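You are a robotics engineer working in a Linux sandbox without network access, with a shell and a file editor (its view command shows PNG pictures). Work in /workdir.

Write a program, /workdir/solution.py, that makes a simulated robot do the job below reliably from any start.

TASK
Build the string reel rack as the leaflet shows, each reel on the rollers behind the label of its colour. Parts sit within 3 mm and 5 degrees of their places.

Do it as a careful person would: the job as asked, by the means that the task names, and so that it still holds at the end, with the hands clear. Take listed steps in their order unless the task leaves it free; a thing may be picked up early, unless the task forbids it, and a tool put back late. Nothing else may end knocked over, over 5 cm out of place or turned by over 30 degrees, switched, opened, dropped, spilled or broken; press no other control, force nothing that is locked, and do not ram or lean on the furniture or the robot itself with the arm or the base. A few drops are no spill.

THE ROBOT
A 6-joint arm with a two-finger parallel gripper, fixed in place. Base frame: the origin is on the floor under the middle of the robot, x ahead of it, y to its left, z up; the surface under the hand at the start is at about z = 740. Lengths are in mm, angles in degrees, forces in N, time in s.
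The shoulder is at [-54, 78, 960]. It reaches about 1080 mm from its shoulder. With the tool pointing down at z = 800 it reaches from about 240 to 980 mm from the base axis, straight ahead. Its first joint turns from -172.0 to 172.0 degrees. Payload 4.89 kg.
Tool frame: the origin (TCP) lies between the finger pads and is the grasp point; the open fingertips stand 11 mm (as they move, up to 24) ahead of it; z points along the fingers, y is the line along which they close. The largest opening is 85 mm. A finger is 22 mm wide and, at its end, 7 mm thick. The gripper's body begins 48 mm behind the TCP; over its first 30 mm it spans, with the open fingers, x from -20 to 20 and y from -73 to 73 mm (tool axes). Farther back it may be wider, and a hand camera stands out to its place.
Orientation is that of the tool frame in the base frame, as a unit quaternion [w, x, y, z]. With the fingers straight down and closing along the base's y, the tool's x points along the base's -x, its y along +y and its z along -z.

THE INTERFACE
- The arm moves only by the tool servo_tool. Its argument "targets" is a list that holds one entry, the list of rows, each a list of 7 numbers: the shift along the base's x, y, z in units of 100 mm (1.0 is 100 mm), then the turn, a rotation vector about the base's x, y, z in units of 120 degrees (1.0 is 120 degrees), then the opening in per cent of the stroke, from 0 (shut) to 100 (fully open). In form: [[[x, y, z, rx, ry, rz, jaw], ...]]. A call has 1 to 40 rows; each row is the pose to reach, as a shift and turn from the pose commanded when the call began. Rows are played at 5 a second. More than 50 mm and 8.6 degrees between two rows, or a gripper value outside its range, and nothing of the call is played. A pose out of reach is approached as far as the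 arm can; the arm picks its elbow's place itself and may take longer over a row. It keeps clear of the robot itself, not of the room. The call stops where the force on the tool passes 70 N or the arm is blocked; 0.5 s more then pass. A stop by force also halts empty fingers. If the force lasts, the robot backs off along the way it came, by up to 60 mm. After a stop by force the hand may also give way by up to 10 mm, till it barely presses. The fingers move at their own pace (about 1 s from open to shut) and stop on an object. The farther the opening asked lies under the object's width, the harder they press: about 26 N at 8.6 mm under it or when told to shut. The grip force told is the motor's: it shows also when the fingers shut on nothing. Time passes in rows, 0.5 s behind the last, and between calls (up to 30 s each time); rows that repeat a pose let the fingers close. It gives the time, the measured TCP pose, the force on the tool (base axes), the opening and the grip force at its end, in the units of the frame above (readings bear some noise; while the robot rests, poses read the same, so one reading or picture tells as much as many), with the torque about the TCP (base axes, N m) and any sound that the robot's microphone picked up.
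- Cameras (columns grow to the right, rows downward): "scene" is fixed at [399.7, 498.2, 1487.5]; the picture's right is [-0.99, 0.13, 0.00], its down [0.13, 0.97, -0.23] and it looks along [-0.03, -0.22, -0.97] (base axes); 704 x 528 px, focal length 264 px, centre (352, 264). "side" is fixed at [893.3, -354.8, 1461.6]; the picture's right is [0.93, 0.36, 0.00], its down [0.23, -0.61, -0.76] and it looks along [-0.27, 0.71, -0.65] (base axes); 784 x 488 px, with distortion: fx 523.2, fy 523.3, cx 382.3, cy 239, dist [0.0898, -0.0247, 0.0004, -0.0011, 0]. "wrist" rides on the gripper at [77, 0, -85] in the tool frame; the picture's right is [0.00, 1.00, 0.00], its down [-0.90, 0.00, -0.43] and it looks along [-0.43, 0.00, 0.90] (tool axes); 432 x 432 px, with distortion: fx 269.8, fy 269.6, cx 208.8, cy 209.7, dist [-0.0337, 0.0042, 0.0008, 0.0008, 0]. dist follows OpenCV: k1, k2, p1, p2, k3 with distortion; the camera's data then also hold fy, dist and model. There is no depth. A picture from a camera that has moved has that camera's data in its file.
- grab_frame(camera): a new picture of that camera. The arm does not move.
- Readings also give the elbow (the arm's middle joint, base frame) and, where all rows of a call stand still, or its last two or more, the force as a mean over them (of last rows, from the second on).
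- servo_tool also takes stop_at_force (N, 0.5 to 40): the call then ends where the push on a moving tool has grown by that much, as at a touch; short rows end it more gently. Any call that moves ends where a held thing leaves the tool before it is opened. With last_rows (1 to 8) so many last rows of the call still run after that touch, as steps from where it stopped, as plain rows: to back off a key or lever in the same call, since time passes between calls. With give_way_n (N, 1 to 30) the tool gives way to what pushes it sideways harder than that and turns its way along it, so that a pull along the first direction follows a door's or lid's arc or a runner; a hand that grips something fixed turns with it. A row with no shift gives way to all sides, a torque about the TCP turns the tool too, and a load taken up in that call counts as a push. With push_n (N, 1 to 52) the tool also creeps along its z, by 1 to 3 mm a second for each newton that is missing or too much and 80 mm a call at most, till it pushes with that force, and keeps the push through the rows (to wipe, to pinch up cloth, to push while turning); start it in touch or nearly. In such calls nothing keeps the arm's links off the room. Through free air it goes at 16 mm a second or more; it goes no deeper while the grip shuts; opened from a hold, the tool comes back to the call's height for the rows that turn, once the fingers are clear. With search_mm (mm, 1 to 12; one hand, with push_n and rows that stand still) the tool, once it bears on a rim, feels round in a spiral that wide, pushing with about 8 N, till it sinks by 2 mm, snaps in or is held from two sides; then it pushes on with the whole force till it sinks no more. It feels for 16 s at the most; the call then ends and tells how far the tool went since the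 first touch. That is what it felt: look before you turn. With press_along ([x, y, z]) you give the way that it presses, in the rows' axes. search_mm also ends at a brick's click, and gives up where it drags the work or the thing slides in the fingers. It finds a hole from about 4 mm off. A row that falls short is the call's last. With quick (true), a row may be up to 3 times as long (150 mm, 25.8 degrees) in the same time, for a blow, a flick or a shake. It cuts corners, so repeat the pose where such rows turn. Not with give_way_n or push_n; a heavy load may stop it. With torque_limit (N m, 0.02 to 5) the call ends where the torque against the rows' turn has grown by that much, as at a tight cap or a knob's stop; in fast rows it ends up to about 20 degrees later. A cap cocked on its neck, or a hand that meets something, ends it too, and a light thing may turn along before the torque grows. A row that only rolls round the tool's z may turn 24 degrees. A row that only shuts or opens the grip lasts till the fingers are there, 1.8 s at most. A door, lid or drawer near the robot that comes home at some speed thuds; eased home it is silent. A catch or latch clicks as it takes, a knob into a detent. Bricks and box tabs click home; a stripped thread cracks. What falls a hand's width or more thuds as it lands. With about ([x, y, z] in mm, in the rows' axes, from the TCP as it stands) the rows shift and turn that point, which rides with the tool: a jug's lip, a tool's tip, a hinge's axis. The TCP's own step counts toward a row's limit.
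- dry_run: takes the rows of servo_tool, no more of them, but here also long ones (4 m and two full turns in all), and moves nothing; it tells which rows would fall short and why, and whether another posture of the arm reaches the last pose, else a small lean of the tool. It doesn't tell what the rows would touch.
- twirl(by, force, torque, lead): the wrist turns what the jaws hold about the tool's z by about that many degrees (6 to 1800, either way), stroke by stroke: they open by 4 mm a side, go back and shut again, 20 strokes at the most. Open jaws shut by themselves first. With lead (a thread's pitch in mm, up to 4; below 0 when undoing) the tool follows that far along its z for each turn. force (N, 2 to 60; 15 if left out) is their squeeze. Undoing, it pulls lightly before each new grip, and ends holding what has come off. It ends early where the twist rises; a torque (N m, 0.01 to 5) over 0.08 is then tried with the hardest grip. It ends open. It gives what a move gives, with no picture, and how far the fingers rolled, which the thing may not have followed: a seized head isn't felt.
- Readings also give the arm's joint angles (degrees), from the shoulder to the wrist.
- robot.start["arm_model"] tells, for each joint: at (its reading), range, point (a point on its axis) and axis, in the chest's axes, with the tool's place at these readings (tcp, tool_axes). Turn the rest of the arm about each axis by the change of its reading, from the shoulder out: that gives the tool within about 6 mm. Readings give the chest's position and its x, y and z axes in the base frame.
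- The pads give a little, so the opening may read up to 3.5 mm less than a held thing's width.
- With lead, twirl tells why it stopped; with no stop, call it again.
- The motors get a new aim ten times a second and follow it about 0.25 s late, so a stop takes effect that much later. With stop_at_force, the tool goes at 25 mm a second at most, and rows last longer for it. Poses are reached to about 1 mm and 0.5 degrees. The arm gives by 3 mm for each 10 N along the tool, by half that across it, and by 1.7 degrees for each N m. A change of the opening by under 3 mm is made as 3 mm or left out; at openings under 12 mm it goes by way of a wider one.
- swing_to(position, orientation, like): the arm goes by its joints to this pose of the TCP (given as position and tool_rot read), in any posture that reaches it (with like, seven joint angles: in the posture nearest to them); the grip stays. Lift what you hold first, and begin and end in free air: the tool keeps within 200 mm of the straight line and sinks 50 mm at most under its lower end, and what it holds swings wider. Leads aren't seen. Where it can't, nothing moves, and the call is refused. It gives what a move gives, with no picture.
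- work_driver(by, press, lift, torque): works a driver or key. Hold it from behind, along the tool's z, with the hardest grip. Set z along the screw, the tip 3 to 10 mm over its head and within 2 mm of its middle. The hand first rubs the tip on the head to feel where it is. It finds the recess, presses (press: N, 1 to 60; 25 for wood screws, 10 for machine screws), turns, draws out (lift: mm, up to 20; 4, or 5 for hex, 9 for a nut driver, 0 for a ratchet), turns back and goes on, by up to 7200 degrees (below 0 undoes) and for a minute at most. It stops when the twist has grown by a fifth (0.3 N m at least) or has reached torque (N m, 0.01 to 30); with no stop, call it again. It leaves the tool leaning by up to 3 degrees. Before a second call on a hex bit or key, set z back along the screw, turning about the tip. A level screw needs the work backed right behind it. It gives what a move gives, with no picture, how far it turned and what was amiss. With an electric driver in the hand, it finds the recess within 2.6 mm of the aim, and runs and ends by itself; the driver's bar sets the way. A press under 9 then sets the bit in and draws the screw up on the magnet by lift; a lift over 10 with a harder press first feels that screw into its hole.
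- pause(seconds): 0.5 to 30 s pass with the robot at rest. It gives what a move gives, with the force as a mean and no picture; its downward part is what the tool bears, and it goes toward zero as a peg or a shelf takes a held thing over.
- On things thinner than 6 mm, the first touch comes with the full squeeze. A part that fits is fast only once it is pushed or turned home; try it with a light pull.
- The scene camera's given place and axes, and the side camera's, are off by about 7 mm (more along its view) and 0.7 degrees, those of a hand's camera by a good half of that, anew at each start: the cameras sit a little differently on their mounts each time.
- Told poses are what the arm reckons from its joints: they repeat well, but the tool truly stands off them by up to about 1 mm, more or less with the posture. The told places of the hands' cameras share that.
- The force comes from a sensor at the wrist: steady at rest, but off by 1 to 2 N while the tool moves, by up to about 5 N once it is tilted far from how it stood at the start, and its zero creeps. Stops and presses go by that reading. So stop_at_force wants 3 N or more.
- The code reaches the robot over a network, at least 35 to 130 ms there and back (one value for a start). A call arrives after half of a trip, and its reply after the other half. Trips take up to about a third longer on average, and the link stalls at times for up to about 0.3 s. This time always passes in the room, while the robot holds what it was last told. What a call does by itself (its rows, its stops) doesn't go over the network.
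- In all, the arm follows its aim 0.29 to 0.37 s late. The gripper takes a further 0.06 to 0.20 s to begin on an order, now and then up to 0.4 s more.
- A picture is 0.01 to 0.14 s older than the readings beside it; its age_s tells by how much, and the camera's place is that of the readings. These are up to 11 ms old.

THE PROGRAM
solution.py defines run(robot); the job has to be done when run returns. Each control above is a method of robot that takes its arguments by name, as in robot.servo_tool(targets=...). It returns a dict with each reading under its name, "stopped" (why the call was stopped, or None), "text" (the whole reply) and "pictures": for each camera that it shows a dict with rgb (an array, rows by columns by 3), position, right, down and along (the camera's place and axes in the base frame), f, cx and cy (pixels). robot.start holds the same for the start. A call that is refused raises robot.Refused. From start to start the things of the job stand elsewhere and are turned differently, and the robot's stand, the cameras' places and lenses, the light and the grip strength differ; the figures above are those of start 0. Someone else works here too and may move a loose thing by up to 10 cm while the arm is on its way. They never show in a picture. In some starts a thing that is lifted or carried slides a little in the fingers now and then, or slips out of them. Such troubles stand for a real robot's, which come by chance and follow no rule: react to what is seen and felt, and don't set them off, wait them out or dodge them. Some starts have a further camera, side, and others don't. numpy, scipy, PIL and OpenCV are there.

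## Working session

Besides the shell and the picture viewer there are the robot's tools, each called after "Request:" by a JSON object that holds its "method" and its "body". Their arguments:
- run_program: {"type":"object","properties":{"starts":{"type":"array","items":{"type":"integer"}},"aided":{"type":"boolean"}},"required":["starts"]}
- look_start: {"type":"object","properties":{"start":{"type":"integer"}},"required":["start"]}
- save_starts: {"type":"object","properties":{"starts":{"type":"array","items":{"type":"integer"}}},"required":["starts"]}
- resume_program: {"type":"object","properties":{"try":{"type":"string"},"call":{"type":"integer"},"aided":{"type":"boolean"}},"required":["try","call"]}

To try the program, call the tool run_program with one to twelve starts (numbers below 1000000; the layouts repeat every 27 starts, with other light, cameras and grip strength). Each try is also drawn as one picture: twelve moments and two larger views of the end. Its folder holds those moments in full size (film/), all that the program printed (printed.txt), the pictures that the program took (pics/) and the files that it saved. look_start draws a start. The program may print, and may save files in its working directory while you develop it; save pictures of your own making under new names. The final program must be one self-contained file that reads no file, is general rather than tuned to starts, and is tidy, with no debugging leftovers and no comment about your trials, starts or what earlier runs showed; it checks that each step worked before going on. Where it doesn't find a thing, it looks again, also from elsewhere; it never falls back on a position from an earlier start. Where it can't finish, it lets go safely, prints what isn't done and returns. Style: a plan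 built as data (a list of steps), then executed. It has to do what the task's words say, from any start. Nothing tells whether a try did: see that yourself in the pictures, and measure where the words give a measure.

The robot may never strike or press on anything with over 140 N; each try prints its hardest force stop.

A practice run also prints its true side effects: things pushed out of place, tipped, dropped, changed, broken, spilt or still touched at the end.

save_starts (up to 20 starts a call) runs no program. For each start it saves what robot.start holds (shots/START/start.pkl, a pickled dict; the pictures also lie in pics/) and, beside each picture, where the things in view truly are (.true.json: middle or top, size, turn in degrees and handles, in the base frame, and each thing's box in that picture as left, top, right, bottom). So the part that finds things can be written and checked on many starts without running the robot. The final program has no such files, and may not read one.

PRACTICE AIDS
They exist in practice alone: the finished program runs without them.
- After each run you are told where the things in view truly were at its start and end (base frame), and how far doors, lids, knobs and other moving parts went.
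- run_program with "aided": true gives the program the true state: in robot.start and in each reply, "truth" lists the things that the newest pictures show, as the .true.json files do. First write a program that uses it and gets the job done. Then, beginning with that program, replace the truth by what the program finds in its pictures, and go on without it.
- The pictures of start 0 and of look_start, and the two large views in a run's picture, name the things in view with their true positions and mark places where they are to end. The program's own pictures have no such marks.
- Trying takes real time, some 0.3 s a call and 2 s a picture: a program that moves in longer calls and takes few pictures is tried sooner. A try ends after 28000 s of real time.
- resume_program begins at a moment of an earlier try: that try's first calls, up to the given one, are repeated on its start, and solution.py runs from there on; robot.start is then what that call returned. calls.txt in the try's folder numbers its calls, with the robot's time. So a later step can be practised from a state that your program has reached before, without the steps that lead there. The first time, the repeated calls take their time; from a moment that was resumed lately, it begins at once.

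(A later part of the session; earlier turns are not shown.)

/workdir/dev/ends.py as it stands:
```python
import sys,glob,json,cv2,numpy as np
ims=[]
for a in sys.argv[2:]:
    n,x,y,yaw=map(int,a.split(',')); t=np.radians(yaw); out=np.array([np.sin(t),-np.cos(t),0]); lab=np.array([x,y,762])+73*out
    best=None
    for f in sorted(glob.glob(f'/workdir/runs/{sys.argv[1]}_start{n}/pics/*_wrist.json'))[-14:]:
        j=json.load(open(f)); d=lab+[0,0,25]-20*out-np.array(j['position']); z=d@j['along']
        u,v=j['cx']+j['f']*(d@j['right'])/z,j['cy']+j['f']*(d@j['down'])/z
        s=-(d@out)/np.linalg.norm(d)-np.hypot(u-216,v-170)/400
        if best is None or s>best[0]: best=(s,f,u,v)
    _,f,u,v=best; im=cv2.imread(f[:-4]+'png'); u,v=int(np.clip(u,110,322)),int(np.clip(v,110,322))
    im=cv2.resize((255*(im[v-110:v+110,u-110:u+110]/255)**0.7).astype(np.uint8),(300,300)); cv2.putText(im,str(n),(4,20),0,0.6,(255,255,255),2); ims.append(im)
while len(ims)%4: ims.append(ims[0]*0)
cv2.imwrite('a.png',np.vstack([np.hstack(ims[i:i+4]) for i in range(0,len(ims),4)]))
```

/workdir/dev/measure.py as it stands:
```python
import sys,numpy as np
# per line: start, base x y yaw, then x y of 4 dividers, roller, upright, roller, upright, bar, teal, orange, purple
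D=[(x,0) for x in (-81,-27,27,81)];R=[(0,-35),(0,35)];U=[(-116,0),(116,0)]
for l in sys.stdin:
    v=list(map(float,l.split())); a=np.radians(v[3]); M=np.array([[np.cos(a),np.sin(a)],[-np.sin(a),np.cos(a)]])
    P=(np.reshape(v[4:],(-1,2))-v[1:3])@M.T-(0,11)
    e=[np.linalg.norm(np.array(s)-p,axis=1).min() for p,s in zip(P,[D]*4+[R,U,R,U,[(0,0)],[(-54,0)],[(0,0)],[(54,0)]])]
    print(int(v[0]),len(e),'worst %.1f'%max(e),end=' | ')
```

Request:
{"method": "run_program", "body": {"starts": [2012,2013,2014,2015,2016,2017,2018,2019,2020,2021,2022,2023], "aided": false}}

```text
start 2012: the program ran to its end; ended at 565 s after 281 calls; force stops 0; side effects: none; picture: runs/028_start2012/film.png
truly, at the start (base frame, mm): reel rack base middle [679.0, 262.0, 763.0], turned -23.0 degrees; black divider middle [410.0, 761.0, 770.0], turned -101.0 degrees; black divider middle [520.0, 667.0, 778.0], turned 146.0 degrees; black divider middle [527.0, 574.0, 778.0], turned -45.0 degrees; black divider middle [546.0, 518.0, 778.0], turned -66.0 degrees; steel roller middle [375.0, 417.0, 758.0], turned -135.0 degrees; yellow upright middle [580.0, 463.0, 841.0], turned -45.0 degrees; steel roller middle [414.0, 456.0, 758.0], turned -135.0 degrees; yellow upright middle [630.0, 513.0, 841.0], turned -45.0 degrees; wooden top bar middle [455.0, 497.0, 763.0], turned -45.0 degrees; teal string reel middle [902.0, 96.0, 808.0], turned -135.0 degrees; orange string reel middle [952.0, 47.0, 808.0], turned -135.0 degrees; purple string reel middle [856.0, 149.0, 808.0], turned -135.0 degrees
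truly, at the end (base frame, mm): reel rack base middle [679.0, 262.0, 763.0], turned -23.0 degrees; black divider middle [709.0, 261.0, 780.0], turned 157.0 degrees; black divider middle [659.0, 283.0, 780.0], turned 157.0 degrees; black divider middle [609.0, 304.0, 780.0], turned -23.0 degrees; black divider middle [758.0, 240.0, 780.0], turned -23.0 degrees; steel roller middle [670.0, 240.0, 800.0], turned -113.0 degrees; yellow upright middle [577.0, 318.0, 855.0], turned -89.0 degrees; steel roller middle [698.0, 304.0, 800.0], turned -113.0 degrees; yellow upright middle [790.0, 226.0, 855.0], turned 59.0 degrees; wooden top bar middle [684.0, 272.0, 937.0], turned -23.0 degrees; teal string reel middle [633.0, 294.0, 856.0], turned -113.0 degrees; orange string reel middle [684.0, 272.0, 855.0], turned -113.0 degrees; purple string reel middle [733.0, 251.0, 856.0], turned -113.0 degrees
The rack is built.

start 2013: the program ran to its end; ended at 774 s after 381 calls; force stops 0; side effects: none; picture: runs/028_start2013/film.png
truly, at the start (base frame, mm): reel rack base middle [730.0, 339.0, 763.0], turned 122.0 degrees; black divider middle [482.0, 764.0, 770.0], turned 142.0 degrees; black divider middle [654.0, 681.0, 770.0], turned -160.0 degrees; black divider middle [554.0, 663.0, 778.0], turned 39.0 degrees; black divider middle [486.0, 624.0, 778.0], turned 59.0 degrees; steel roller middle [410.0, 453.0, 758.0], turned -135.0 degrees; yellow upright middle [616.0, 499.0, 841.0], turned -45.0 degrees; steel roller middle [449.0, 492.0, 758.0], turned -135.0 degrees; yellow upright middle [665.0, 548.0, 841.0], turned -45.0 degrees; wooden top bar middle [490.0, 533.0, 763.0], turned -45.0 degrees; teal string reel middle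 [938.0, 132.0, 808.0], turned -135.0 degrees; orange string reel middle [987.0, 82.0, 808.0], turned -135.0 degrees; purple string reel middle [891.0, 184.0, 808.0], turned -135.0 degrees; rack parts board middle [501.0, 543.0, 754.0], turned -45.0 degrees
truly, at the end (base frame, mm): reel rack base middle [730.0, 339.0, 763.0], turned 122.0 degrees; black divider middle [764.0, 264.0, 780.0], turned 122.0 degrees; black divider middle [678.0, 402.0, 780.0], turned -58.0 degrees; black divider middle [707.0, 356.0, 780.0], turned -58.0 degrees; black divider middle [735.0, 310.0, 780.0], turned 122.0 degrees; steel roller middle [751.0, 352.0, 800.0], turned -148.0 degrees; yellow upright middle [659.0, 432.0, 855.0], turned -122.0 degrees; steel roller middle [691.0, 314.0, 800.0], turned -148.0 degrees; yellow upright middle [783.0, 235.0, 855.0], turned 24.0 degrees; wooden top bar middle [721.0, 333.0, 937.0], turned -58.0 degrees; teal string reel middle [750.0, 287.0, 855.0], turned -148.0 degrees; orange string reel middle [721.0, 333.0, 855.0], turned -148.0 degrees; purple string reel middle [692.0, 379.0, 855.0], turned -148.0 degrees
divider into slot 4: the part slipped out of the fingers
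upright onto pin 2: the upright slid too far in the fingers
The rack is built.

start 2014: the program ran to its end; ended at 547 s after 270 calls; force stops 0; side effects: none; picture: runs/028_start2014/film.png
truly, at the start (base frame, mm): reel rack base middle [575.0, 361.0, 763.0], turned -108.0 degrees; black divider middle [255.0, 796.0, 770.0], turned -137.0 degrees; black divider middle [370.0, 891.0, 770.0], turned 136.0 degrees; black divider middle [452.0, 733.0, 778.0], turned 102.0 degrees; black divider middle [481.0, 652.0, 778.0], turned -46.0 degrees; steel roller middle [288.0, 537.0, 758.0], turned -136.0 degrees; yellow upright middle [495.0, 581.0, 841.0], turned -46.0 degrees; steel roller middle [328.0, 576.0, 758.0], turned -136.0 degrees; yellow upright middle [545.0, 630.0, 841.0], turned -46.0 degrees; wooden top bar middle [369.0, 616.0, 763.0], turned -46.0 degrees; teal string reel middle [796.0, 202.0, 808.0], turned -135.0 degrees; orange string reel middle [846.0, 153.0, 808.0], turned -135.0 degrees; purple string reel middle [750.0, 255.0, 808.0], turned -135.0 degrees; rack parts board middle [380.0, 627.0, 754.0], turned -46.0 degrees
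truly, at the end (base frame, mm): reel rack base middle [575.0, 361.0, 763.0], turned -108.0 degrees; black divider middle [593.0, 384.0, 780.0], turned 73.0 degrees; black divider middle [561.0, 281.0, 780.0], turned 72.0 degrees; black divider middle [610.0, 435.0, 780.0], turned 72.0 degrees; black divider middle [577.0, 332.0, 780.0], turned -108.0 degrees; steel roller middle [552.0, 369.0, 800.0], turned 163.0 degrees; yellow upright middle [620.0, 468.0, 855.0], turned 178.0 degrees; steel roller middle [619.0, 348.0, 800.0], turned 162.0 degrees; yellow upright middle [551.0, 248.0, 855.0], turned -36.0 degrees; wooden top bar middle [586.0, 358.0, 937.0], turned -107.0 degrees; teal string reel middle [602.0, 410.0, 856.0], turned 163.0 degrees; orange string reel middle [586.0, 358.0, 856.0], turned 163.0 degrees; purple string reel middle [569.0, 307.0, 856.0], turned 162.0 degrees
The rack is built.

start 2015: the program ran to its end; ended at 638 s after 319 calls; force stops 0; side effects: none; picture: runs/028_start2015/film.png
truly, at the start (base frame, mm): reel rack base middle [570.0, 157.0, 763.0], turned 138.0 degrees; black divider middle [520.0, 532.0, 770.0], turned -176.0 degrees; black divider middle [315.0, 615.0, 752.0], turned -45.0 degrees; black divider middle [425.0, 451.0, 778.0], turned 146.0 degrees; black divider middle [460.0, 428.0, 778.0], turned -45.0 degrees; steel roller middle [269.0, 311.0, 758.0], turned -135.0 degrees; yellow upright middle [474.0, 357.0, 841.0], turned -45.0 degrees; steel roller middle [308.0, 350.0, 758.0], turned -135.0 degrees; yellow upright middle [524.0, 407.0, 841.0], turned -45.0 degrees; wooden top bar middle [349.0, 391.0, 763.0], turned -45.0 degrees; teal string reel middle [796.0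, -10.0, 808.0], turned -135.0 degrees; orange string reel middle [846.0, -59.0, 808.0], turned -135.0 degrees; purple string reel middle [750.0, 43.0, 808.0], turned -135.0 degrees; reel board middle [798.0, -8.0, 771.0], turned -45.0 degrees
truly, at the end (base frame, mm): reel rack base middle [570.0, 157.0, 763.0], turned 138.0 degrees; black divider middle [623.0, 94.0, 780.0], turned 138.0 degrees; black divider middle [502.0, 203.0, 780.0], turned 138.0 degrees; black divider middle [543.0, 167.0, 780.0], turned 138.0 degrees; black divider middle [583.0, 131.0, 780.0], turned -42.0 degrees; steel roller middle [587.0, 175.0, 800.0], turned -132.0 degrees; yellow upright middle [477.0, 227.0, 855.0], turned -92.0 degrees; steel roller middle [539.0, 123.0, 800.0], turned -132.0 degrees; yellow upright middle [648.0, 71.0, 855.0], turned 49.0 degrees; wooden top bar middle [563.0, 149.0, 937.0], turned -42.0 degrees; teal string reel middle [603.0, 113.0, 856.0], turned -132.0 degrees; orange string reel middle [563.0, 149.0, 856.0], turned -132.0 degrees; purple string reel middle [523.0, 185.0, 856.0], turned -132.0 degrees
The rack is built.

start 2016: the program ran to its end; ended at 553 s after 279 calls; force stops 0; side effects: none; picture: runs/028_start2016/film.png
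truly, at the start (base frame, mm): reel rack base middle [715.0, 235.0, 763.0], turned -43.0 degrees; black divider middle [464.0, 550.0, 778.0], turned 86.0 degrees; black divider middle [459.0, 710.0, 770.0], turned 95.0 degrees; black divider middle [620.0, 561.0, 770.0], turned 55.0 degrees; black divider middle [566.0, 463.0, 778.0], turned -45.0 degrees; steel roller middle [375.0, 347.0, 758.0], turned -135.0 degrees; yellow upright middle [581.0, 392.0, 841.0], turned -45.0 degrees; steel roller middle [414.0, 385.0, 758.0], turned -135.0 degrees; yellow upright middle [630.0, 442.0, 841.0], turned -45.0 degrees; wooden top bar middle [455.0, 426.0, 763.0], turned -45.0 degrees; teal string reel middle [902.0, 25.0, 808.0], turned -135.0 degrees; orange string reel middle [952.0, -24.0, 808.0], turned -135.0 degrees; purple string reel middle [856.0, 78.0, 808.0], turned -135.0 degrees; rack parts board middle [465.0, 437.0, 754.0], turned -45.0 degrees; reel board middle [904.0, 27.0, 771.0], turned -45.0 degrees
truly, at the end (base frame, mm): reel rack base middle [715.0, 235.0, 763.0], turned -43.0 degrees; black divider middle [664.0, 299.0, 780.0], turned 137.0 degrees; black divider middle [703.0, 262.0, 780.0], turned 137.0 degrees; black divider middle [743.0, 225.0, 780.0], turned 137.0 degrees; black divider middle [782.0, 188.0, 780.0], turned -43.0 degrees; steel roller middle [700.0, 217.0, 800.0], turned -133.0 degrees; yellow upright middle [808.0, 164.0, 855.0], turned 59.0 degrees; steel roller middle [748.0, 268.0, 800.0], turned -133.0 degrees; yellow upright middle [638.0, 322.0, 855.0], turned -107.0 degrees; wooden top bar middle [723.0, 243.0, 937.0], turned -43.0 degrees; teal string reel middle [684.0, 281.0, 855.0], turned -133.0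 degrees; orange string reel middle [723.0, 244.0, 856.0], turned -133.0 degrees; purple string reel middle [762.0, 206.0, 856.0], turned -133.0 degrees
The rack is built.

start 2017: the program ran to its end; ended at 718 s after 355 calls; force stops 0; side effects: none; picture: runs/028_start2017/film.png
truly, at the start (base frame, mm): reel rack base middle [529.0, 279.0, 763.0], turned -140.0 degrees; black divider middle [309.0, 775.0, 770.0], turned 0.0 degrees; black divider middle [447.0, 748.0, 770.0], turned 179.0 degrees; black divider middle [421.0, 609.0, 778.0], turned -45.0 degrees; black divider middle [499.0, 599.0, 778.0], turned -58.0 degrees; steel roller middle [269.0, 453.0, 758.0], turned -135.0 degrees; yellow upright middle [474.0, 499.0, 841.0], turned -45.0 degrees; steel roller middle [308.0, 491.0, 758.0], turned -135.0 degrees; yellow upright middle [524.0, 548.0, 841.0], turned -45.0 degrees; wooden top bar middle [349.0, 532.0, 763.0], turned -45.0 degrees; teal string reel middle [796.0, 132.0, 808.0], turned -135.0 degrees; orange string reel middle [846.0, 82.0, 808.0], turned -135.0 degrees; purple string reel middle [750.0, 184.0, 808.0], turned -135.0 degrees; rack parts board middle [359.0, 543.0, 754.0], turned -45.0 degrees
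truly, at the end (base frame, mm): reel rack base middle [529.0, 279.0, 763.0], turned -140.0 degrees; black divider middle [556.0, 288.0, 780.0], turned -140.0 degrees; black divider middle [474.0, 218.0, 780.0], turned 40.0 degrees; black divider middle [598.0, 322.0, 780.0], turned -140.0 degrees; black divider middle [515.0, 253.0, 780.0], turned -140.0 degrees; steel roller middle [513.0, 297.0, 800.0], turned 130.0 degrees; yellow upright middle [446.0, 195.0, 855.0], turned -55.0 degrees; steel roller middle [559.0, 243.0, 800.0], turned 130.0 degrees; yellow upright middle [624.0, 345.0, 855.0], turned 152.0 degrees; wooden top bar middle [536.0, 270.0, 937.0], turned -140.0 degrees; teal string reel middle [577.0, 304.0, 856.0], turned 130.0 degrees; orange string reel middle [536.0, 270.0, 856.0], turned 130.0 degrees; purple string reel middle [494.0, 235.0, 856.0], turned 130.0 degrees
divider into slot 3: the part slipped out of the fingers
The rack is built.

start 2018: the program ran to its end; ended at 540 s after 271 calls; force stops 0; side effects: none; picture: runs/028_start2018/film.png
truly, at the start (base frame, mm): reel rack base middle [687.0, 306.0, 763.0], turned 49.0 degrees; black divider middle [432.0, 690.0, 778.0], turned -14.0 degrees; black divider middle [428.0, 829.0, 770.0], turned -36.0 degrees; black divider middle [520.0, 650.0, 778.0], turned 136.0 degrees; black divider middle [535.0, 575.0, 778.0], turned -40.0 degrees; steel roller middle [354.0, 442.0, 758.0], turned -130.0 degrees; yellow upright middle [555.0, 506.0, 841.0], turned -40.0 degrees; steel roller middle [389.0, 485.0, 758.0], turned -130.0 degrees; yellow upright middle [600.0, 559.0, 841.0], turned -40.0 degrees; wooden top bar middle [427.0, 529.0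, 763.0], turned -40.0 degrees; teal string reel middle [867.0, 132.0, 808.0], turned -135.0 degrees; orange string reel middle [916.0, 82.0, 808.0], turned -135.0 degrees; purple string reel middle [820.0, 184.0, 808.0], turned -135.0 degrees; rack parts board middle [436.0, 540.0, 754.0], turned -40.0 degrees
truly, at the end (base frame, mm): reel rack base middle [687.0, 306.0, 763.0], turned 49.0 degrees; black divider middle [661.0, 293.0, 780.0], turned -131.0 degrees; black divider middle [732.0, 375.0, 780.0], turned -131.0 degrees; black divider middle [626.0, 252.0, 780.0], turned 49.0 degrees; black divider middle [697.0, 334.0, 780.0], turned -131.0 degrees; steel roller middle [706.0, 292.0, 800.0], turned -41.0 degrees; yellow upright middle [754.0, 402.0, 855.0], turned 166.0 degrees; steel roller middle [653.0, 338.0, 800.0], turned -41.0 degrees; yellow upright middle [603.0, 226.0, 855.0], turned -44.0 degrees; wooden top bar middle [679.0, 314.0, 937.0], turned 49.0 degrees; teal string reel middle [644.0, 273.0, 856.0], turned 139.0 degrees; orange string reel middle [679.0, 314.0, 856.0], turned -41.0 degrees; purple string reel middle [715.0, 355.0, 856.0], turned -41.0 degrees
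The rack is built.

start 2019: the program ran to its end; ended at 582 s after 286 calls; force stops 0; side effects: none; picture: runs/028_start2019/film.png
truly, at the start (base frame, mm): reel rack base middle [640.0, 331.0, 763.0], turned -105.0 degrees; black divider middle [338.0, 746.0, 770.0], turned -99.0 degrees; black divider middle [576.0, 686.0, 770.0], turned 36.0 degrees; black divider middle [528.0, 593.0, 778.0], turned 112.0 degrees; black divider middle [484.0, 651.0, 778.0], turned 133.0 degrees; steel roller middle [339.0, 453.0, 758.0], turned -135.0 degrees; yellow upright middle [545.0, 499.0, 841.0], turned -45.0 degrees; steel roller middle [378.0, 492.0, 758.0], turned -135.0 degrees; yellow upright middle [595.0, 548.0, 841.0], turned -45.0 degrees; wooden top bar middle [419.0, 533.0, 763.0], turned -45.0 degrees; teal string reel middle [867.0, 132.0, 808.0], turned -135.0 degrees; orange string reel middle [916.0, 82.0, 808.0], turned -135.0 degrees; purple string reel middle [820.0, 184.0, 808.0], turned -135.0 degrees; rack parts board middle [430.0, 543.0, 754.0], turned -45.0 degrees
truly, at the end (base frame, mm): reel rack base middle [640.0, 331.0, 763.0], turned -105.0 degrees; black divider middle [629.0, 250.0, 780.0], turned 75.0 degrees; black divider middle [644.0, 302.0, 780.0], turned -105.0 degrees; black divider middle [658.0, 354.0, 780.0], turned 75.0 degrees; black divider middle [672.0, 406.0, 780.0], turned 74.0 degrees; steel roller middle [616.0, 337.0, 800.0], turned -15.0 degrees; yellow upright middle [620.0, 216.0, 855.0], turned -24.0 degrees; steel roller middle [684.0, 319.0, 800.0], turned -15.0 degrees; yellow upright middle [681.0, 440.0, 855.0], turned -174.0 degrees; wooden top bar middle [651.0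, 328.0, 937.0], turned 75.0 degrees; teal string reel middle [665.0, 381.0, 856.0], turned 165.0 degrees; orange string reel middle [650.0, 328.0, 855.0], turned 165.0 degrees; purple string reel middle [636.0, 277.0, 856.0], turned 165.0 degrees
The rack is built.

start 2020: the program ran to its end; ended at 921 s after 431 calls; force stops 0; side effects: none; picture: runs/028_start2020/film.png
truly, at the start (base frame, mm): reel rack base middle [610.0, 214.0, 763.0], turned 58.0 degrees; black divider middle [363.0, 529.0, 778.0], turned 37.0 degrees; black divider middle [435.0, 598.0, 778.0], turned 108.0 degrees; black divider middle [492.0, 466.0, 778.0], turned -29.0 degrees; black divider middle [391.0, 717.0, 770.0], turned -25.0 degrees; steel roller middle [315.0, 339.0, 758.0], turned -131.0 degrees; yellow upright middle [518.0, 398.0, 841.0], turned -41.0 degrees; steel roller middle [351.0, 381.0, 758.0], turned -131.0 degrees; yellow upright middle [564.0, 451.0, 841.0], turned -41.0 degrees; wooden top bar middle [390.0, 424.0, 763.0], turned -41.0 degrees; teal string reel middle [832.0, 25.0, 808.0], turned -135.0 degrees; orange string reel middle [881.0, -24.0, 808.0], turned -135.0 degrees; purple string reel middle [785.0, 78.0, 808.0], turned -135.0 degrees; rack parts board middle [400.0, 435.0, 754.0], turned -41.0 degrees
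truly, at the end (base frame, mm): reel rack base middle [610.0, 214.0, 763.0], turned 57.0 degrees; black divider middle [586.0, 197.0, 780.0], turned -123.0 degrees; black divider middle [558.0, 151.0, 780.0], turned 58.0 degrees; black divider middle [616.0, 243.0, 780.0], turned -123.0 degrees; black divider middle [645.0, 288.0, 780.0], turned -123.0 degrees; steel roller middle [631.0, 201.0, 800.0], turned -33.0 degrees; yellow upright middle [663.0, 318.0, 855.0], turned 179.0 degrees; steel roller middle [571.0, 239.0, 800.0], turned -33.0 degrees; yellow upright middle [538.0, 121.0, 855.0], turned -32.0 degrees; wooden top bar middle [601.0, 219.0, 937.0], turned 58.0 degrees; teal string reel middle [572.0, 174.0, 855.0], turned 147.0 degrees; orange string reel middle [601.0, 220.0, 855.0], turned 147.0 degrees; purple string reel middle [630.0, 265.0, 855.0], turned 147.0 degrees
survey: the base is not seen clearly
divider into slot 1: the part slipped out of the fingers
divider into slot 4: the part slipped out of the fingers
The rack is built.

start 2021: the program ran to its end; ended at 552 s after 270 calls; force stops 0; side effects: none; picture: runs/028_start2021/film.png
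truly, at the start (base frame, mm): reel rack base middle [499.0, 326.0, 763.0], turned -42.0 degrees; black divider middle [176.0, 734.0, 770.0], turned -28.0 degrees; black divider middle [351.0, 687.0, 778.0], turned 128.0 degrees; black divider middle [352.0, 617.0, 778.0], turned -43.0 degrees; black divider middle [392.0, 579.0, 778.0], turned -43.0 degrees; steel roller middle [204.0, 456.0, 758.0], turned -133.0 degrees; yellow upright middle [409.0, 508.0, 841.0], turned -43.0 degrees; steel roller middle [242.0, 496.0, 758.0], turned -133.0 degrees; yellow upright middle [457.0, 559.0, 841.0], turned -43.0 degrees; wooden top bar middle [282.0, 538.0, 763.0], turned -43.0 degrees; teal string reel middle [725.0, 132.0, 808.0], turned -135.0 degrees; orange string reel middle [775.0, 82.0, 808.0], turned -135.0 degrees; purple string reel middle [679.0, 184.0, 808.0], turned -135.0 degrees; rack parts board middle [292.0, 549.0, 754.0], turned -43.0 degrees
truly, at the end (base frame, mm): reel rack base middle [499.0, 326.0, 763.0], turned -42.0 degrees; black divider middle [567.0, 280.0, 780.0], turned -42.0 degrees; black divider middle [486.0, 352.0, 780.0], turned 138.0 degrees; black divider middle [446.0, 388.0, 780.0], turned -42.0 degrees; black divider middle [526.0, 316.0, 780.0], turned -42.0 degrees; steel roller middle [483.0, 308.0, 800.0], turned 48.0 degrees; yellow upright middle [593.0, 257.0, 855.0], turned 31.0 degrees; steel roller middle [530.0, 361.0, 800.0], turned 48.0 degrees; yellow upright middle [420.0, 411.0, 855.0], turned -110.0 degrees; wooden top bar middle [506.0, 334.0, 937.0], turned 138.0 degrees; teal string reel middle [466.0, 370.0, 855.0], turned -132.0 degrees; orange string reel middle [507.0, 334.0, 855.0], turned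 -132.0 degrees; purple string reel middle [547.0, 298.0, 856.0], turned -132.0 degrees
The rack is built.

start 2022: the program ran to its end; ended at 582 s after 289 calls; force stops 0; side effects: none; picture: runs/028_start2022/film.png
truly, at the start (base frame, mm): reel rack base middle [512.0, 157.0, 763.0], turned -35.0 degrees; black divider middle [411.0, 637.0, 770.0], turned -117.0 degrees; black divider middle [350.0, 539.0, 778.0], turned -45.0 degrees; black divider middle [318.0, 730.0, 770.0], turned -159.0 degrees; black divider middle [435.0, 491.0, 778.0], turned -1.0 degrees; steel roller middle [239.0, 342.0, 758.0], turned -135.0 degrees; yellow upright middle [444.0, 389.0, 841.0], turned -45.0 degrees; steel roller middle [277.0, 381.0, 758.0], turned -135.0 degrees; yellow upright middle [493.0, 439.0, 841.0], turned -45.0 degrees; wooden top bar middle [318.0, 423.0, 763.0], turned -45.0 degrees; teal string reel middle [761.0, 26.0, 808.0], turned -135.0 degrees; orange string reel middle [810.0, -24.0, 808.0], turned -135.0 degrees; purple string reel middle [714.0, 78.0, 808.0], turned -135.0 degrees; rack parts board middle [329.0, 433.0, 754.0], turned -45.0 degrees
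truly, at the end (base frame, mm): reel rack base middle [512.0, 157.0, 763.0], turned -35.0 degrees; black divider middle [541.0, 151.0, 780.0], turned -35.0 degrees; black divider middle [452.0, 213.0, 780.0], turned -35.0 degrees; black divider middle [496.0, 182.0, 780.0], turned 145.0 degrees; black divider middle [585.0, 120.0, 780.0], turned 145.0 degrees; steel roller middle [499.0, 137.0, 800.0], turned -125.0 degrees; yellow upright middle [613.0, 99.0, 855.0], turned 49.0 degrees; steel roller middle [539.0, 195.0, 800.0], turned -125.0 degrees; yellow upright middle [424.0, 233.0, 855.0], turned -99.0 degrees; wooden top bar middle [519.0, 167.0, 937.0], turned -35.0 degrees; teal string reel middle [474.0, 198.0, 856.0], turned -125.0 degrees; orange string reel middle [519.0, 167.0, 856.0], turned -125.0 degrees; purple string reel middle [563.0, 135.0, 856.0], turned -125.0 degrees
orange reel behind its label: the orange reel is not where it was
The rack is built.

start 2023: the program ran to its end; ended at 563 s after 273 calls; force stops 0; side effects: none; picture: runs/028_start2023/film.png
truly, at the start (base frame, mm): reel rack base middle [619.0, 242.0, 763.0], turned -123.0 degrees; black divider middle [412.0, 617.0, 778.0], turned -45.0 degrees; black divider middle [496.0, 549.0, 778.0], turned 50.0 degrees; black divider middle [574.0, 623.0, 770.0], turned 83.0 degrees; black divider middle [351.0, 679.0, 770.0], turned -164.0 degrees; steel roller middle [339.0, 382.0, 758.0], turned -135.0 degrees; yellow upright middle [545.0, 428.0, 841.0], turned -45.0 degrees; steel roller middle [378.0, 421.0, 758.0], turned -135.0 degrees; yellow upright middle [595.0, 477.0, 841.0], turned -45.0 degrees; wooden top bar middle [419.0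, 462.0, 763.0], turned -45.0 degrees; teal string reel middle [867.0, 61.0, 808.0], turned -135.0 degrees; orange string reel middle [916.0, 11.0, 808.0], turned -135.0 degrees; purple string reel middle [820.0, 113.0, 808.0], turned -135.0 degrees; rack parts board middle [430.0, 472.0, 754.0], turned -45.0 degrees
truly, at the end (base frame, mm): reel rack base middle [619.0, 242.0, 763.0], turned -123.0 degrees; black divider middle [673.0, 303.0, 780.0], turned -123.0 degrees; black divider middle [584.0, 168.0, 780.0], turned 56.0 degrees; black divider middle [643.0, 258.0, 780.0], turned 57.0 degrees; black divider middle [613.0, 213.0, 780.0], turned 56.0 degrees; steel roller middle [658.0, 217.0, 800.0], turned -34.0 degrees; yellow upright middle [692.0, 332.0, 855.0], turned 174.0 degrees; steel roller middle [599.0, 255.0, 800.0], turned -33.0 degrees; yellow upright middle [564.0, 139.0, 855.0], turned -42.0 degrees; wooden top bar middle [629.0, 236.0, 937.0], turned 57.0 degrees; teal string reel middle [658.0, 281.0, 855.0], turned 146.0 degrees; orange string reel middle [628.0, 236.0, 856.0], turned 146.0 degrees; purple string reel middle [598.0, 191.0, 855.0], turned 146.0 degrees
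The rack is built.
```

```bash
cd /workdir/dev; python3 measure.py <<'E'
2012 679 262 -23 709 261 659 283 609 304 758 240 670 240 577 318 698 304 790 226 684 272 633 294 684 272 733 251
2013 730 339 122 764 264 678 402 707 356 735 310 751 352 659 432 691 314 783 235 721 333 750 287 721 333 692 379
2014 575 361 -108 593 384 561 281 610 435 577 332 552 369 620 468 619 348 551 248 586 358 602 410 586 358 569 307
2015 570 157 138 623 94 502 203 543 167 583 131 587 175 477 227 539 123 648 71 563 149 603 113 563 149 523 185
2016 715 235 -43 664 299 703 262 743 225 782 188 700 217 808 164 748 268 638 322 723 243 684 281 723 244 762 206
2017 529 279 -140 556 288 474 218 598 322 515 253 513 297 446 195 559 243 624 345 536 270 577 304 536 270 494 235
2018 687 306 49 661 293 732 375 626 252 697 334 706 292 754 402 653 338 603 226 679 314 644 273 679 314 715 355
2019 640 331 -105 629 250 644 302 658 354 672 406 616 337 620 216 684 319 681 440 651 328 665 381 650 328 636 277
2020 610 214 57 586 197 558 151 616 243 645 288 631 201 663 318 571 239 538 121 601 219 572 174 601 220 630 265
2021 499 326 -42 567 280 486 352 446 388 526 316 483 308 593 257 530 361 420 411 506 334 466 370 507 334 547 298
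2022 512 157 -35 541 151 452 213 496 182 585 120 499 137 613 99 539 195 424 233 519 167 474 198 519 167 563 135
2023 619 242 -123 673 303 584 168 643 258 613 213 658 217 692 332 599 255 564 139 629 236 658 281 628 236 598 191
E
python3 ends.py 028 2012,679,262,-23 2013,730,339,122 2014,575,361,-108 2015,570,157,138 2016,715,235,-43 2017,529,279,-140 2018,687,306,49 2019,640,331,-105 2020,610,214,57 2021,499,326,-42 2022,512,157,-35 2023,619,242,-123; md5sum ../solution.py ../runs/028_start2023/solution.py
```

```text
2012 12 worst 1.1 | 2013 12 worst 0.9 | 2014 12 worst 1.6 | 2015 12 worst 1.0 | 2016 12 worst 1.8 | 2017 12 worst 1.6 | 2018 12 worst 2.0 | 2019 12 worst 1.2 | 2020 12 worst 1.8 | 2021 12 worst 0.8 | 2022 12 worst 1.2 | 2023 12 worst 1.4 | 79d8c4aecbb4ea863bfa75ef76b3725f  ../solution.py
79d8c4aecbb4ea863bfa75ef76b3725f  ../runs/028_start2023/solution.py
```

View /workdir/dev/a.png

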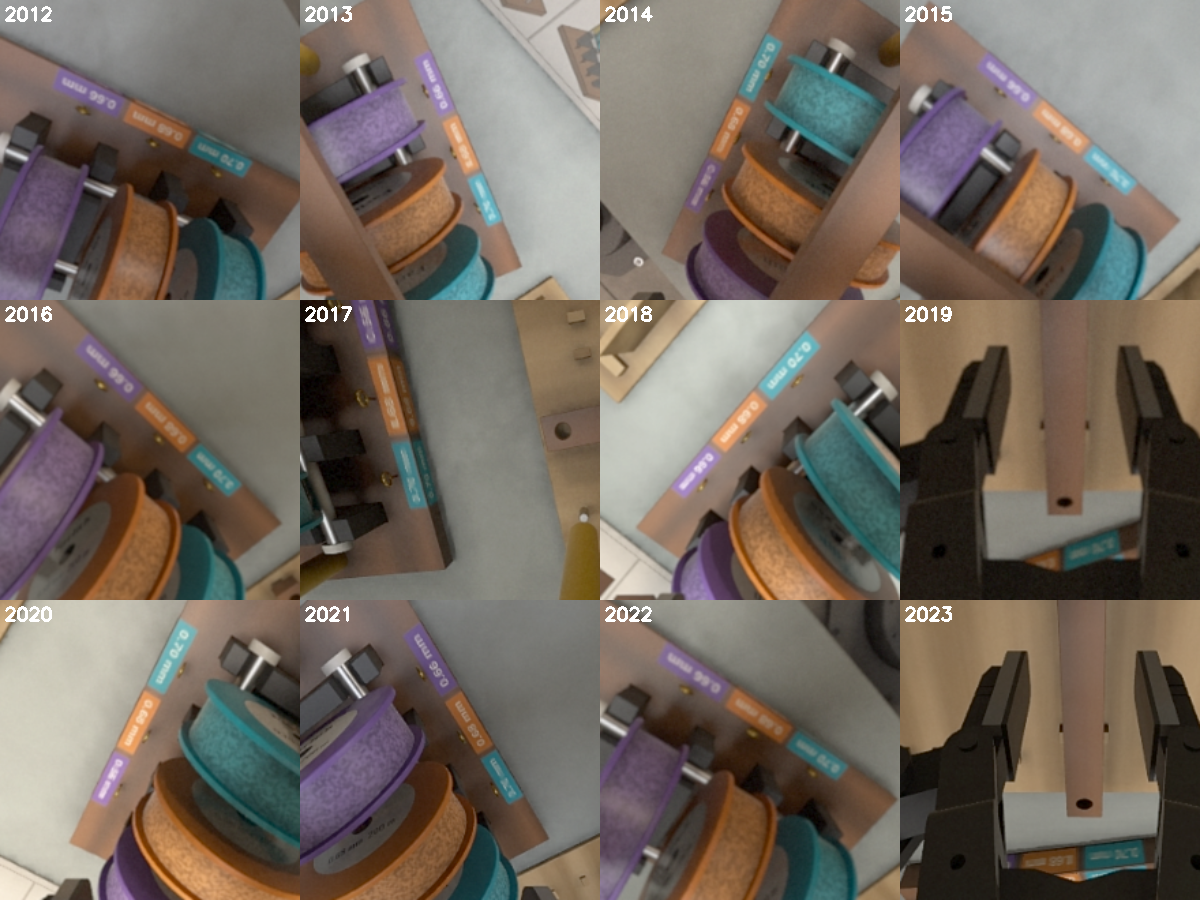

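Request:
{"method": "run_program", "body": {"starts": [2024,2025,2026], "aided": false}}

```text
start 2024: the program ran to its end; ended at 753 s after 368 calls; force stops 0; side effects: none; picture: runs/029_start2024/film.png
truly, at the start (base frame, mm): reel rack base middle [669.0, 332.0, 763.0], turned 52.0 degrees; black divider middle [392.0, 772.0, 770.0], turned 0.0 degrees; black divider middle [461.0, 650.0, 778.0], turned -44.0 degrees; black divider middle [498.0, 578.0, 778.0], turned -71.0 degrees; black divider middle [531.0, 718.0, 770.0], turned 46.0 degrees; steel roller middle [350.0, 453.0, 758.0], turned -134.0 degrees; yellow upright middle [556.0, 501.0, 841.0], turned -44.0 degrees; steel roller middle [389.0, 492.0, 758.0], turned -134.0 degrees; yellow upright middle [605.0, 551.0, 841.0], turned -44.0 degrees; wooden top bar middle [429.0, 534.0, 763.0], turned -44.0 degrees; teal string reel middle [841.0, 160.0, 808.0], turned -143.0 degrees; orange string reel middle [883.0, 104.0, 808.0], turned -143.0 degrees; purple string reel middle [802.0, 219.0, 808.0], turned -143.0 degrees; reel board middle [842.0, 161.0, 771.0], turned -53.0 degrees
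truly, at the end (base frame, mm): reel rack base middle [669.0, 332.0, 763.0], turned 52.0 degrees; black divider middle [676.0, 360.0, 780.0], turned -128.0 degrees; black divider middle [611.0, 274.0, 780.0], turned -128.0 degrees; black divider middle [644.0, 317.0, 780.0], turned -128.0 degrees; black divider middle [710.0, 403.0, 780.0], turned -128.0 degrees; steel roller middle [633.0, 361.0, 800.0], turned -38.0 degrees; yellow upright middle [589.0, 247.0, 855.0], turned -41.0 degrees; steel roller middle [688.0, 317.0, 800.0], turned -37.0 degrees; yellow upright middle [731.0, 430.0, 855.0], turned 165.0 degrees; wooden top bar middle [661.0, 338.0, 937.0], turned 52.0 degrees; teal string reel middle [627.0, 295.0, 856.0], turned 142.0 degrees; orange string reel middle [661.0, 340.0, 856.0], turned -37.0 degrees; purple string reel middle [693.0, 382.0, 856.0], turned -37.0 degrees
divider into slot 3: the part slipped out of the fingers
divider into slot 3: the part slipped out of the fingers
divider into slot 4: the part slipped out of the fingers
The rack is built.

start 2025: the program ran to its end; ended at 580 s after 295 calls; force stops 0; side effects: none; picture: runs/029_start2025/film.png
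truly, at the start (base frame, mm): reel rack base middle [667.0, 343.0, 763.0], turned -48.0 degrees; black divider middle [405.0, 644.0, 778.0], turned 76.0 degrees; black divider middle [381.0, 744.0, 770.0], turned 128.0 degrees; black divider middle [502.0, 655.0, 778.0], turned 36.0 degrees; black divider middle [600.0, 666.0, 770.0], turned 20.0 degrees; steel roller middle [339.0, 453.0, 758.0], turned -135.0 degrees; yellow upright middle [545.0, 499.0, 841.0], turned -45.0 degrees; steel roller middle [378.0, 491.0, 758.0], turned -135.0 degrees; yellow upright middle [595.0, 548.0, 841.0], turned -45.0 degrees; wooden top bar middle [419.0, 532.0, 763.0], turned -45.0 degrees; teal string reel middle [867.0, 132.0, 808.0], turned -135.0 degrees; orange string reel middle [916.0, 82.0, 808.0], turned -135.0 degrees; purple string reel middle [820.0, 184.0, 808.0], turned -135.0 degrees; rack parts board middle [430.0, 543.0, 754.0], turned -45.0 degrees
truly, at the end (base frame, mm): reel rack base middle [667.0, 343.0, 763.0], turned -48.0 degrees; black divider middle [620.0, 411.0, 780.0], turned 132.0 degrees; black divider middle [729.0, 290.0, 780.0], turned 132.0 degrees; black divider middle [693.0, 331.0, 780.0], turned -48.0 degrees; black divider middle [657.0, 371.0, 780.0], turned -48.0 degrees; steel roller middle [701.0, 374.0, 800.0], turned -138.0 degrees; yellow upright middle [752.0, 265.0, 855.0], turned 39.0 degrees; steel roller middle [649.0, 327.0, 800.0], turned -138.0 degrees; yellow upright middle [597.0, 436.0, 855.0], turned -112.0 degrees; wooden top bar middle [675.0, 350.0, 937.0], turned -48.0 degrees; teal string reel middle [639.0, 391.0, 856.0], turned -138.0 degrees; orange string reel middle [675.0, 351.0, 856.0], turned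 -138.0 degrees; purple string reel middle [711.0, 311.0, 856.0], turned -138.0 degrees
divider into slot 1: the part slipped out of the fingers
The rack is built.

start 2026: the program ran to its end; ended at 596 s after 289 calls; force stops 0; side effects: none; picture: runs/029_start2026/film.png
truly, at the start (base frame, mm): reel rack base middle [565.0, 403.0, 763.0], turned -48.0 degrees; black divider middle [399.0, 762.0, 778.0], turned -153.0 degrees; black divider middle [349.0, 867.0, 770.0], turned 143.0 degrees; black divider middle [245.0, 806.0, 770.0], turned -117.0 degrees; black divider middle [452.0, 624.0, 778.0], turned 128.0 degrees; steel roller middle [269.0, 523.0, 758.0], turned -135.0 degrees; yellow upright middle [474.0, 569.0, 841.0], turned -45.0 degrees; steel roller middle [308.0, 562.0, 758.0], turned -135.0 degrees; yellow upright middle [524.0, 619.0, 841.0], turned -45.0 degrees; wooden top bar middle [348.0, 603.0, 763.0], turned -45.0 degrees; teal string reel middle [796.0, 202.0, 808.0], turned -135.0 degrees; orange string reel middle [846.0, 153.0, 808.0], turned -135.0 degrees; purple string reel middle [750.0, 255.0, 808.0], turned -135.0 degrees; rack parts board middle [359.0, 614.0, 754.0], turned -45.0 degrees
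truly, at the end (base frame, mm): reel rack base middle [565.0, 403.0, 763.0], turned -48.0 degrees; black divider middle [519.0, 471.0, 780.0], turned 132.0 degrees; black divider middle [591.0, 391.0, 780.0], turned 132.0 degrees; black divider middle [555.0, 431.0, 780.0], turned 132.0 degrees; black divider middle [627.0, 350.0, 780.0], turned 132.0 degrees; steel roller middle [546.0, 387.0, 800.0], turned 42.0 degrees; yellow upright middle [495.0, 497.0, 855.0], turned -116.0 degrees; steel roller middle [600.0, 434.0, 800.0], turned 42.0 degrees; yellow upright middle [650.0, 324.0, 855.0], turned 23.0 degrees; wooden top bar middle [572.0, 411.0, 937.0], turned -48.0 degrees; teal string reel middle [537.0, 451.0, 856.0], turned -138.0 degrees; orange string reel middle [574.0, 410.0, 855.0], turned -138.0 degrees; purple string reel middle [609.0, 370.0, 856.0], turned -138.0 degrees
top bar onto the uprights: the part slipped out of the fingers
The rack is built.
```

```bash
cd /workdir/dev; md5sum ../solution.py ../final_a.py; python3 measure.py <<'E'
2024 669 332 52 676 360 611 274 644 317 710 403 633 361 589 247 688 317 731 430 661 338 627 295 661 340 693 382
2025 667 343 -48 620 411 729 290 693 331 657 371 701 374 752 265 649 327 597 436 675 350 639 391 675 351 711 311
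2026 565 403 -48 519 471 591 391 555 431 627 350 546 387 495 497 600 434 650 324 572 411 537 451 574 410 609 370
E
wc ../solution.py; grep -n -E "open\(|imwrite|np\.save|pickle|truth|\.save\(" ../solution.py; grep -n "#" ../solution.py | head -80
```

```text
79d8c4aecbb4ea863bfa75ef76b3725f  ../solution.py
79d8c4aecbb4ea863bfa75ef76b3725f  ../final_a.py
2024 12 worst 1.4 | 2025 12 worst 1.2 | 2026 12 worst 1.3 |  1752 10493 86730 ../solution.py
39:# ---------------------------------------------------------------- poses
96:# ---------------------------------------------------------------- shapes
256:# ---------------------------------------------------------------- the kit
257:# Every part is gripped across its y. The base's origin is on its top, midway between its pins.
370:    spin_axis: int = None       # the axis that it is round about
371:    flips: tuple = ()           # axes about which half a turn changes nothing
372:    width: float = 0.0          # across the grip
373:    lift: float = 0.0           # straight up, till it is free of where it was kept
374:    engage: float = 0.0         # how far above its seat it meets the rack
375:    tumbles: tuple = ()         # turns in which it may lie when it does not stand as in the rack
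376:    slants: tuple = ()          # further turns in which it may be propped on other things
377:    floors: tuple = (0,)        # heights over the table at which it may stand
378:    ends: tuple = (0 * X,)      # its points that must come down exactly over their places
379:    waists: tuple = ()          # points about which it looks much the same when turned upside down
436:# ---------------------------------------------------------------- seeing
443:COLOURS = {     # hue and saturation, from and to, in a picture whose table is grey
518:            saturation = saturation * (1 + (name == "white") * band(value, 230, 500, 40))     # glare bleaches paper
606:    support: float      # the share of the thing's edges that the pictures bear out
607:    merit: float        # the same with more weight on the few edges that run across a part seen from its end
655:# ---------------------------------------------------------------- finding
658:FROM_AFAR = (20, 14, 9, 6, 4, 2)    # pixels within which the edges of a big thing are looked for, round by round
659:MISTAKEN_FOR = {BASE: ("brown", "orange"), DIVIDER: ("black", "steel"), ROLLER: ("black", "steel")}    # these hide little
792:    searches = [(CERTAIN, [0 * X], kind.floors, 6)]     # the merit that makes it needless, turns, floors, count
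861:# ---------------------------------------------------------------- moving
1006:# ---------------------------------------------------------------- choosing grips
1010:    tool: np.ndarray            # the tool's pose on the part
1013:    then_up: np.ndarray         # the part's side that is up when it is set down
1014:    direct: bool = False        # it may go straight into the rack, without being set down and gripped anew
1015:    in_hand: np.ndarray = None  # the part's pose in the tool frame, once the pads have squared it
1016:    opening: int = 0            # of the fingers on their way to the part
1019:# How a part that has fallen over is brought a quarter turn nearer to standing: its kind, the side that is
1020:# up, the side that is to be up, the side that the hand is on, the way and width across, the fingertips' place.
1021:# The last ones only carry it to where there is room for that.
1119:# ---------------------------------------------------------------- keeping track of things
1121:SWEEP = ((-10, 780), (8, 760), (25, 640), (45, 560), (62, 640), (52, 760))     # bearing and distance
1123:ROUND = ((-110, -5, 300), (-20, -20, 300), (70, 5, 300))                       # swing, pitch and distance
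1161:        headroom = 90 if self.base else 220     # the tall things are not known till the base is
1358:# ---------------------------------------------------------------- building
1435:        if arm.pose[2, 3] - tool[2, 3] > 3.5:       # a shallow hold will do to carry it to a free place
1444:        elif skew > 7 and arm.opening > 8:      # the pads have not squared it: it is carried away as it lies
1553:            if kind is DIVIDER and np.ptp(heights) > 3:     # the slot lies toward the end that dipped in
1719:    seat: np.ndarray            # the part's pose on the base
```

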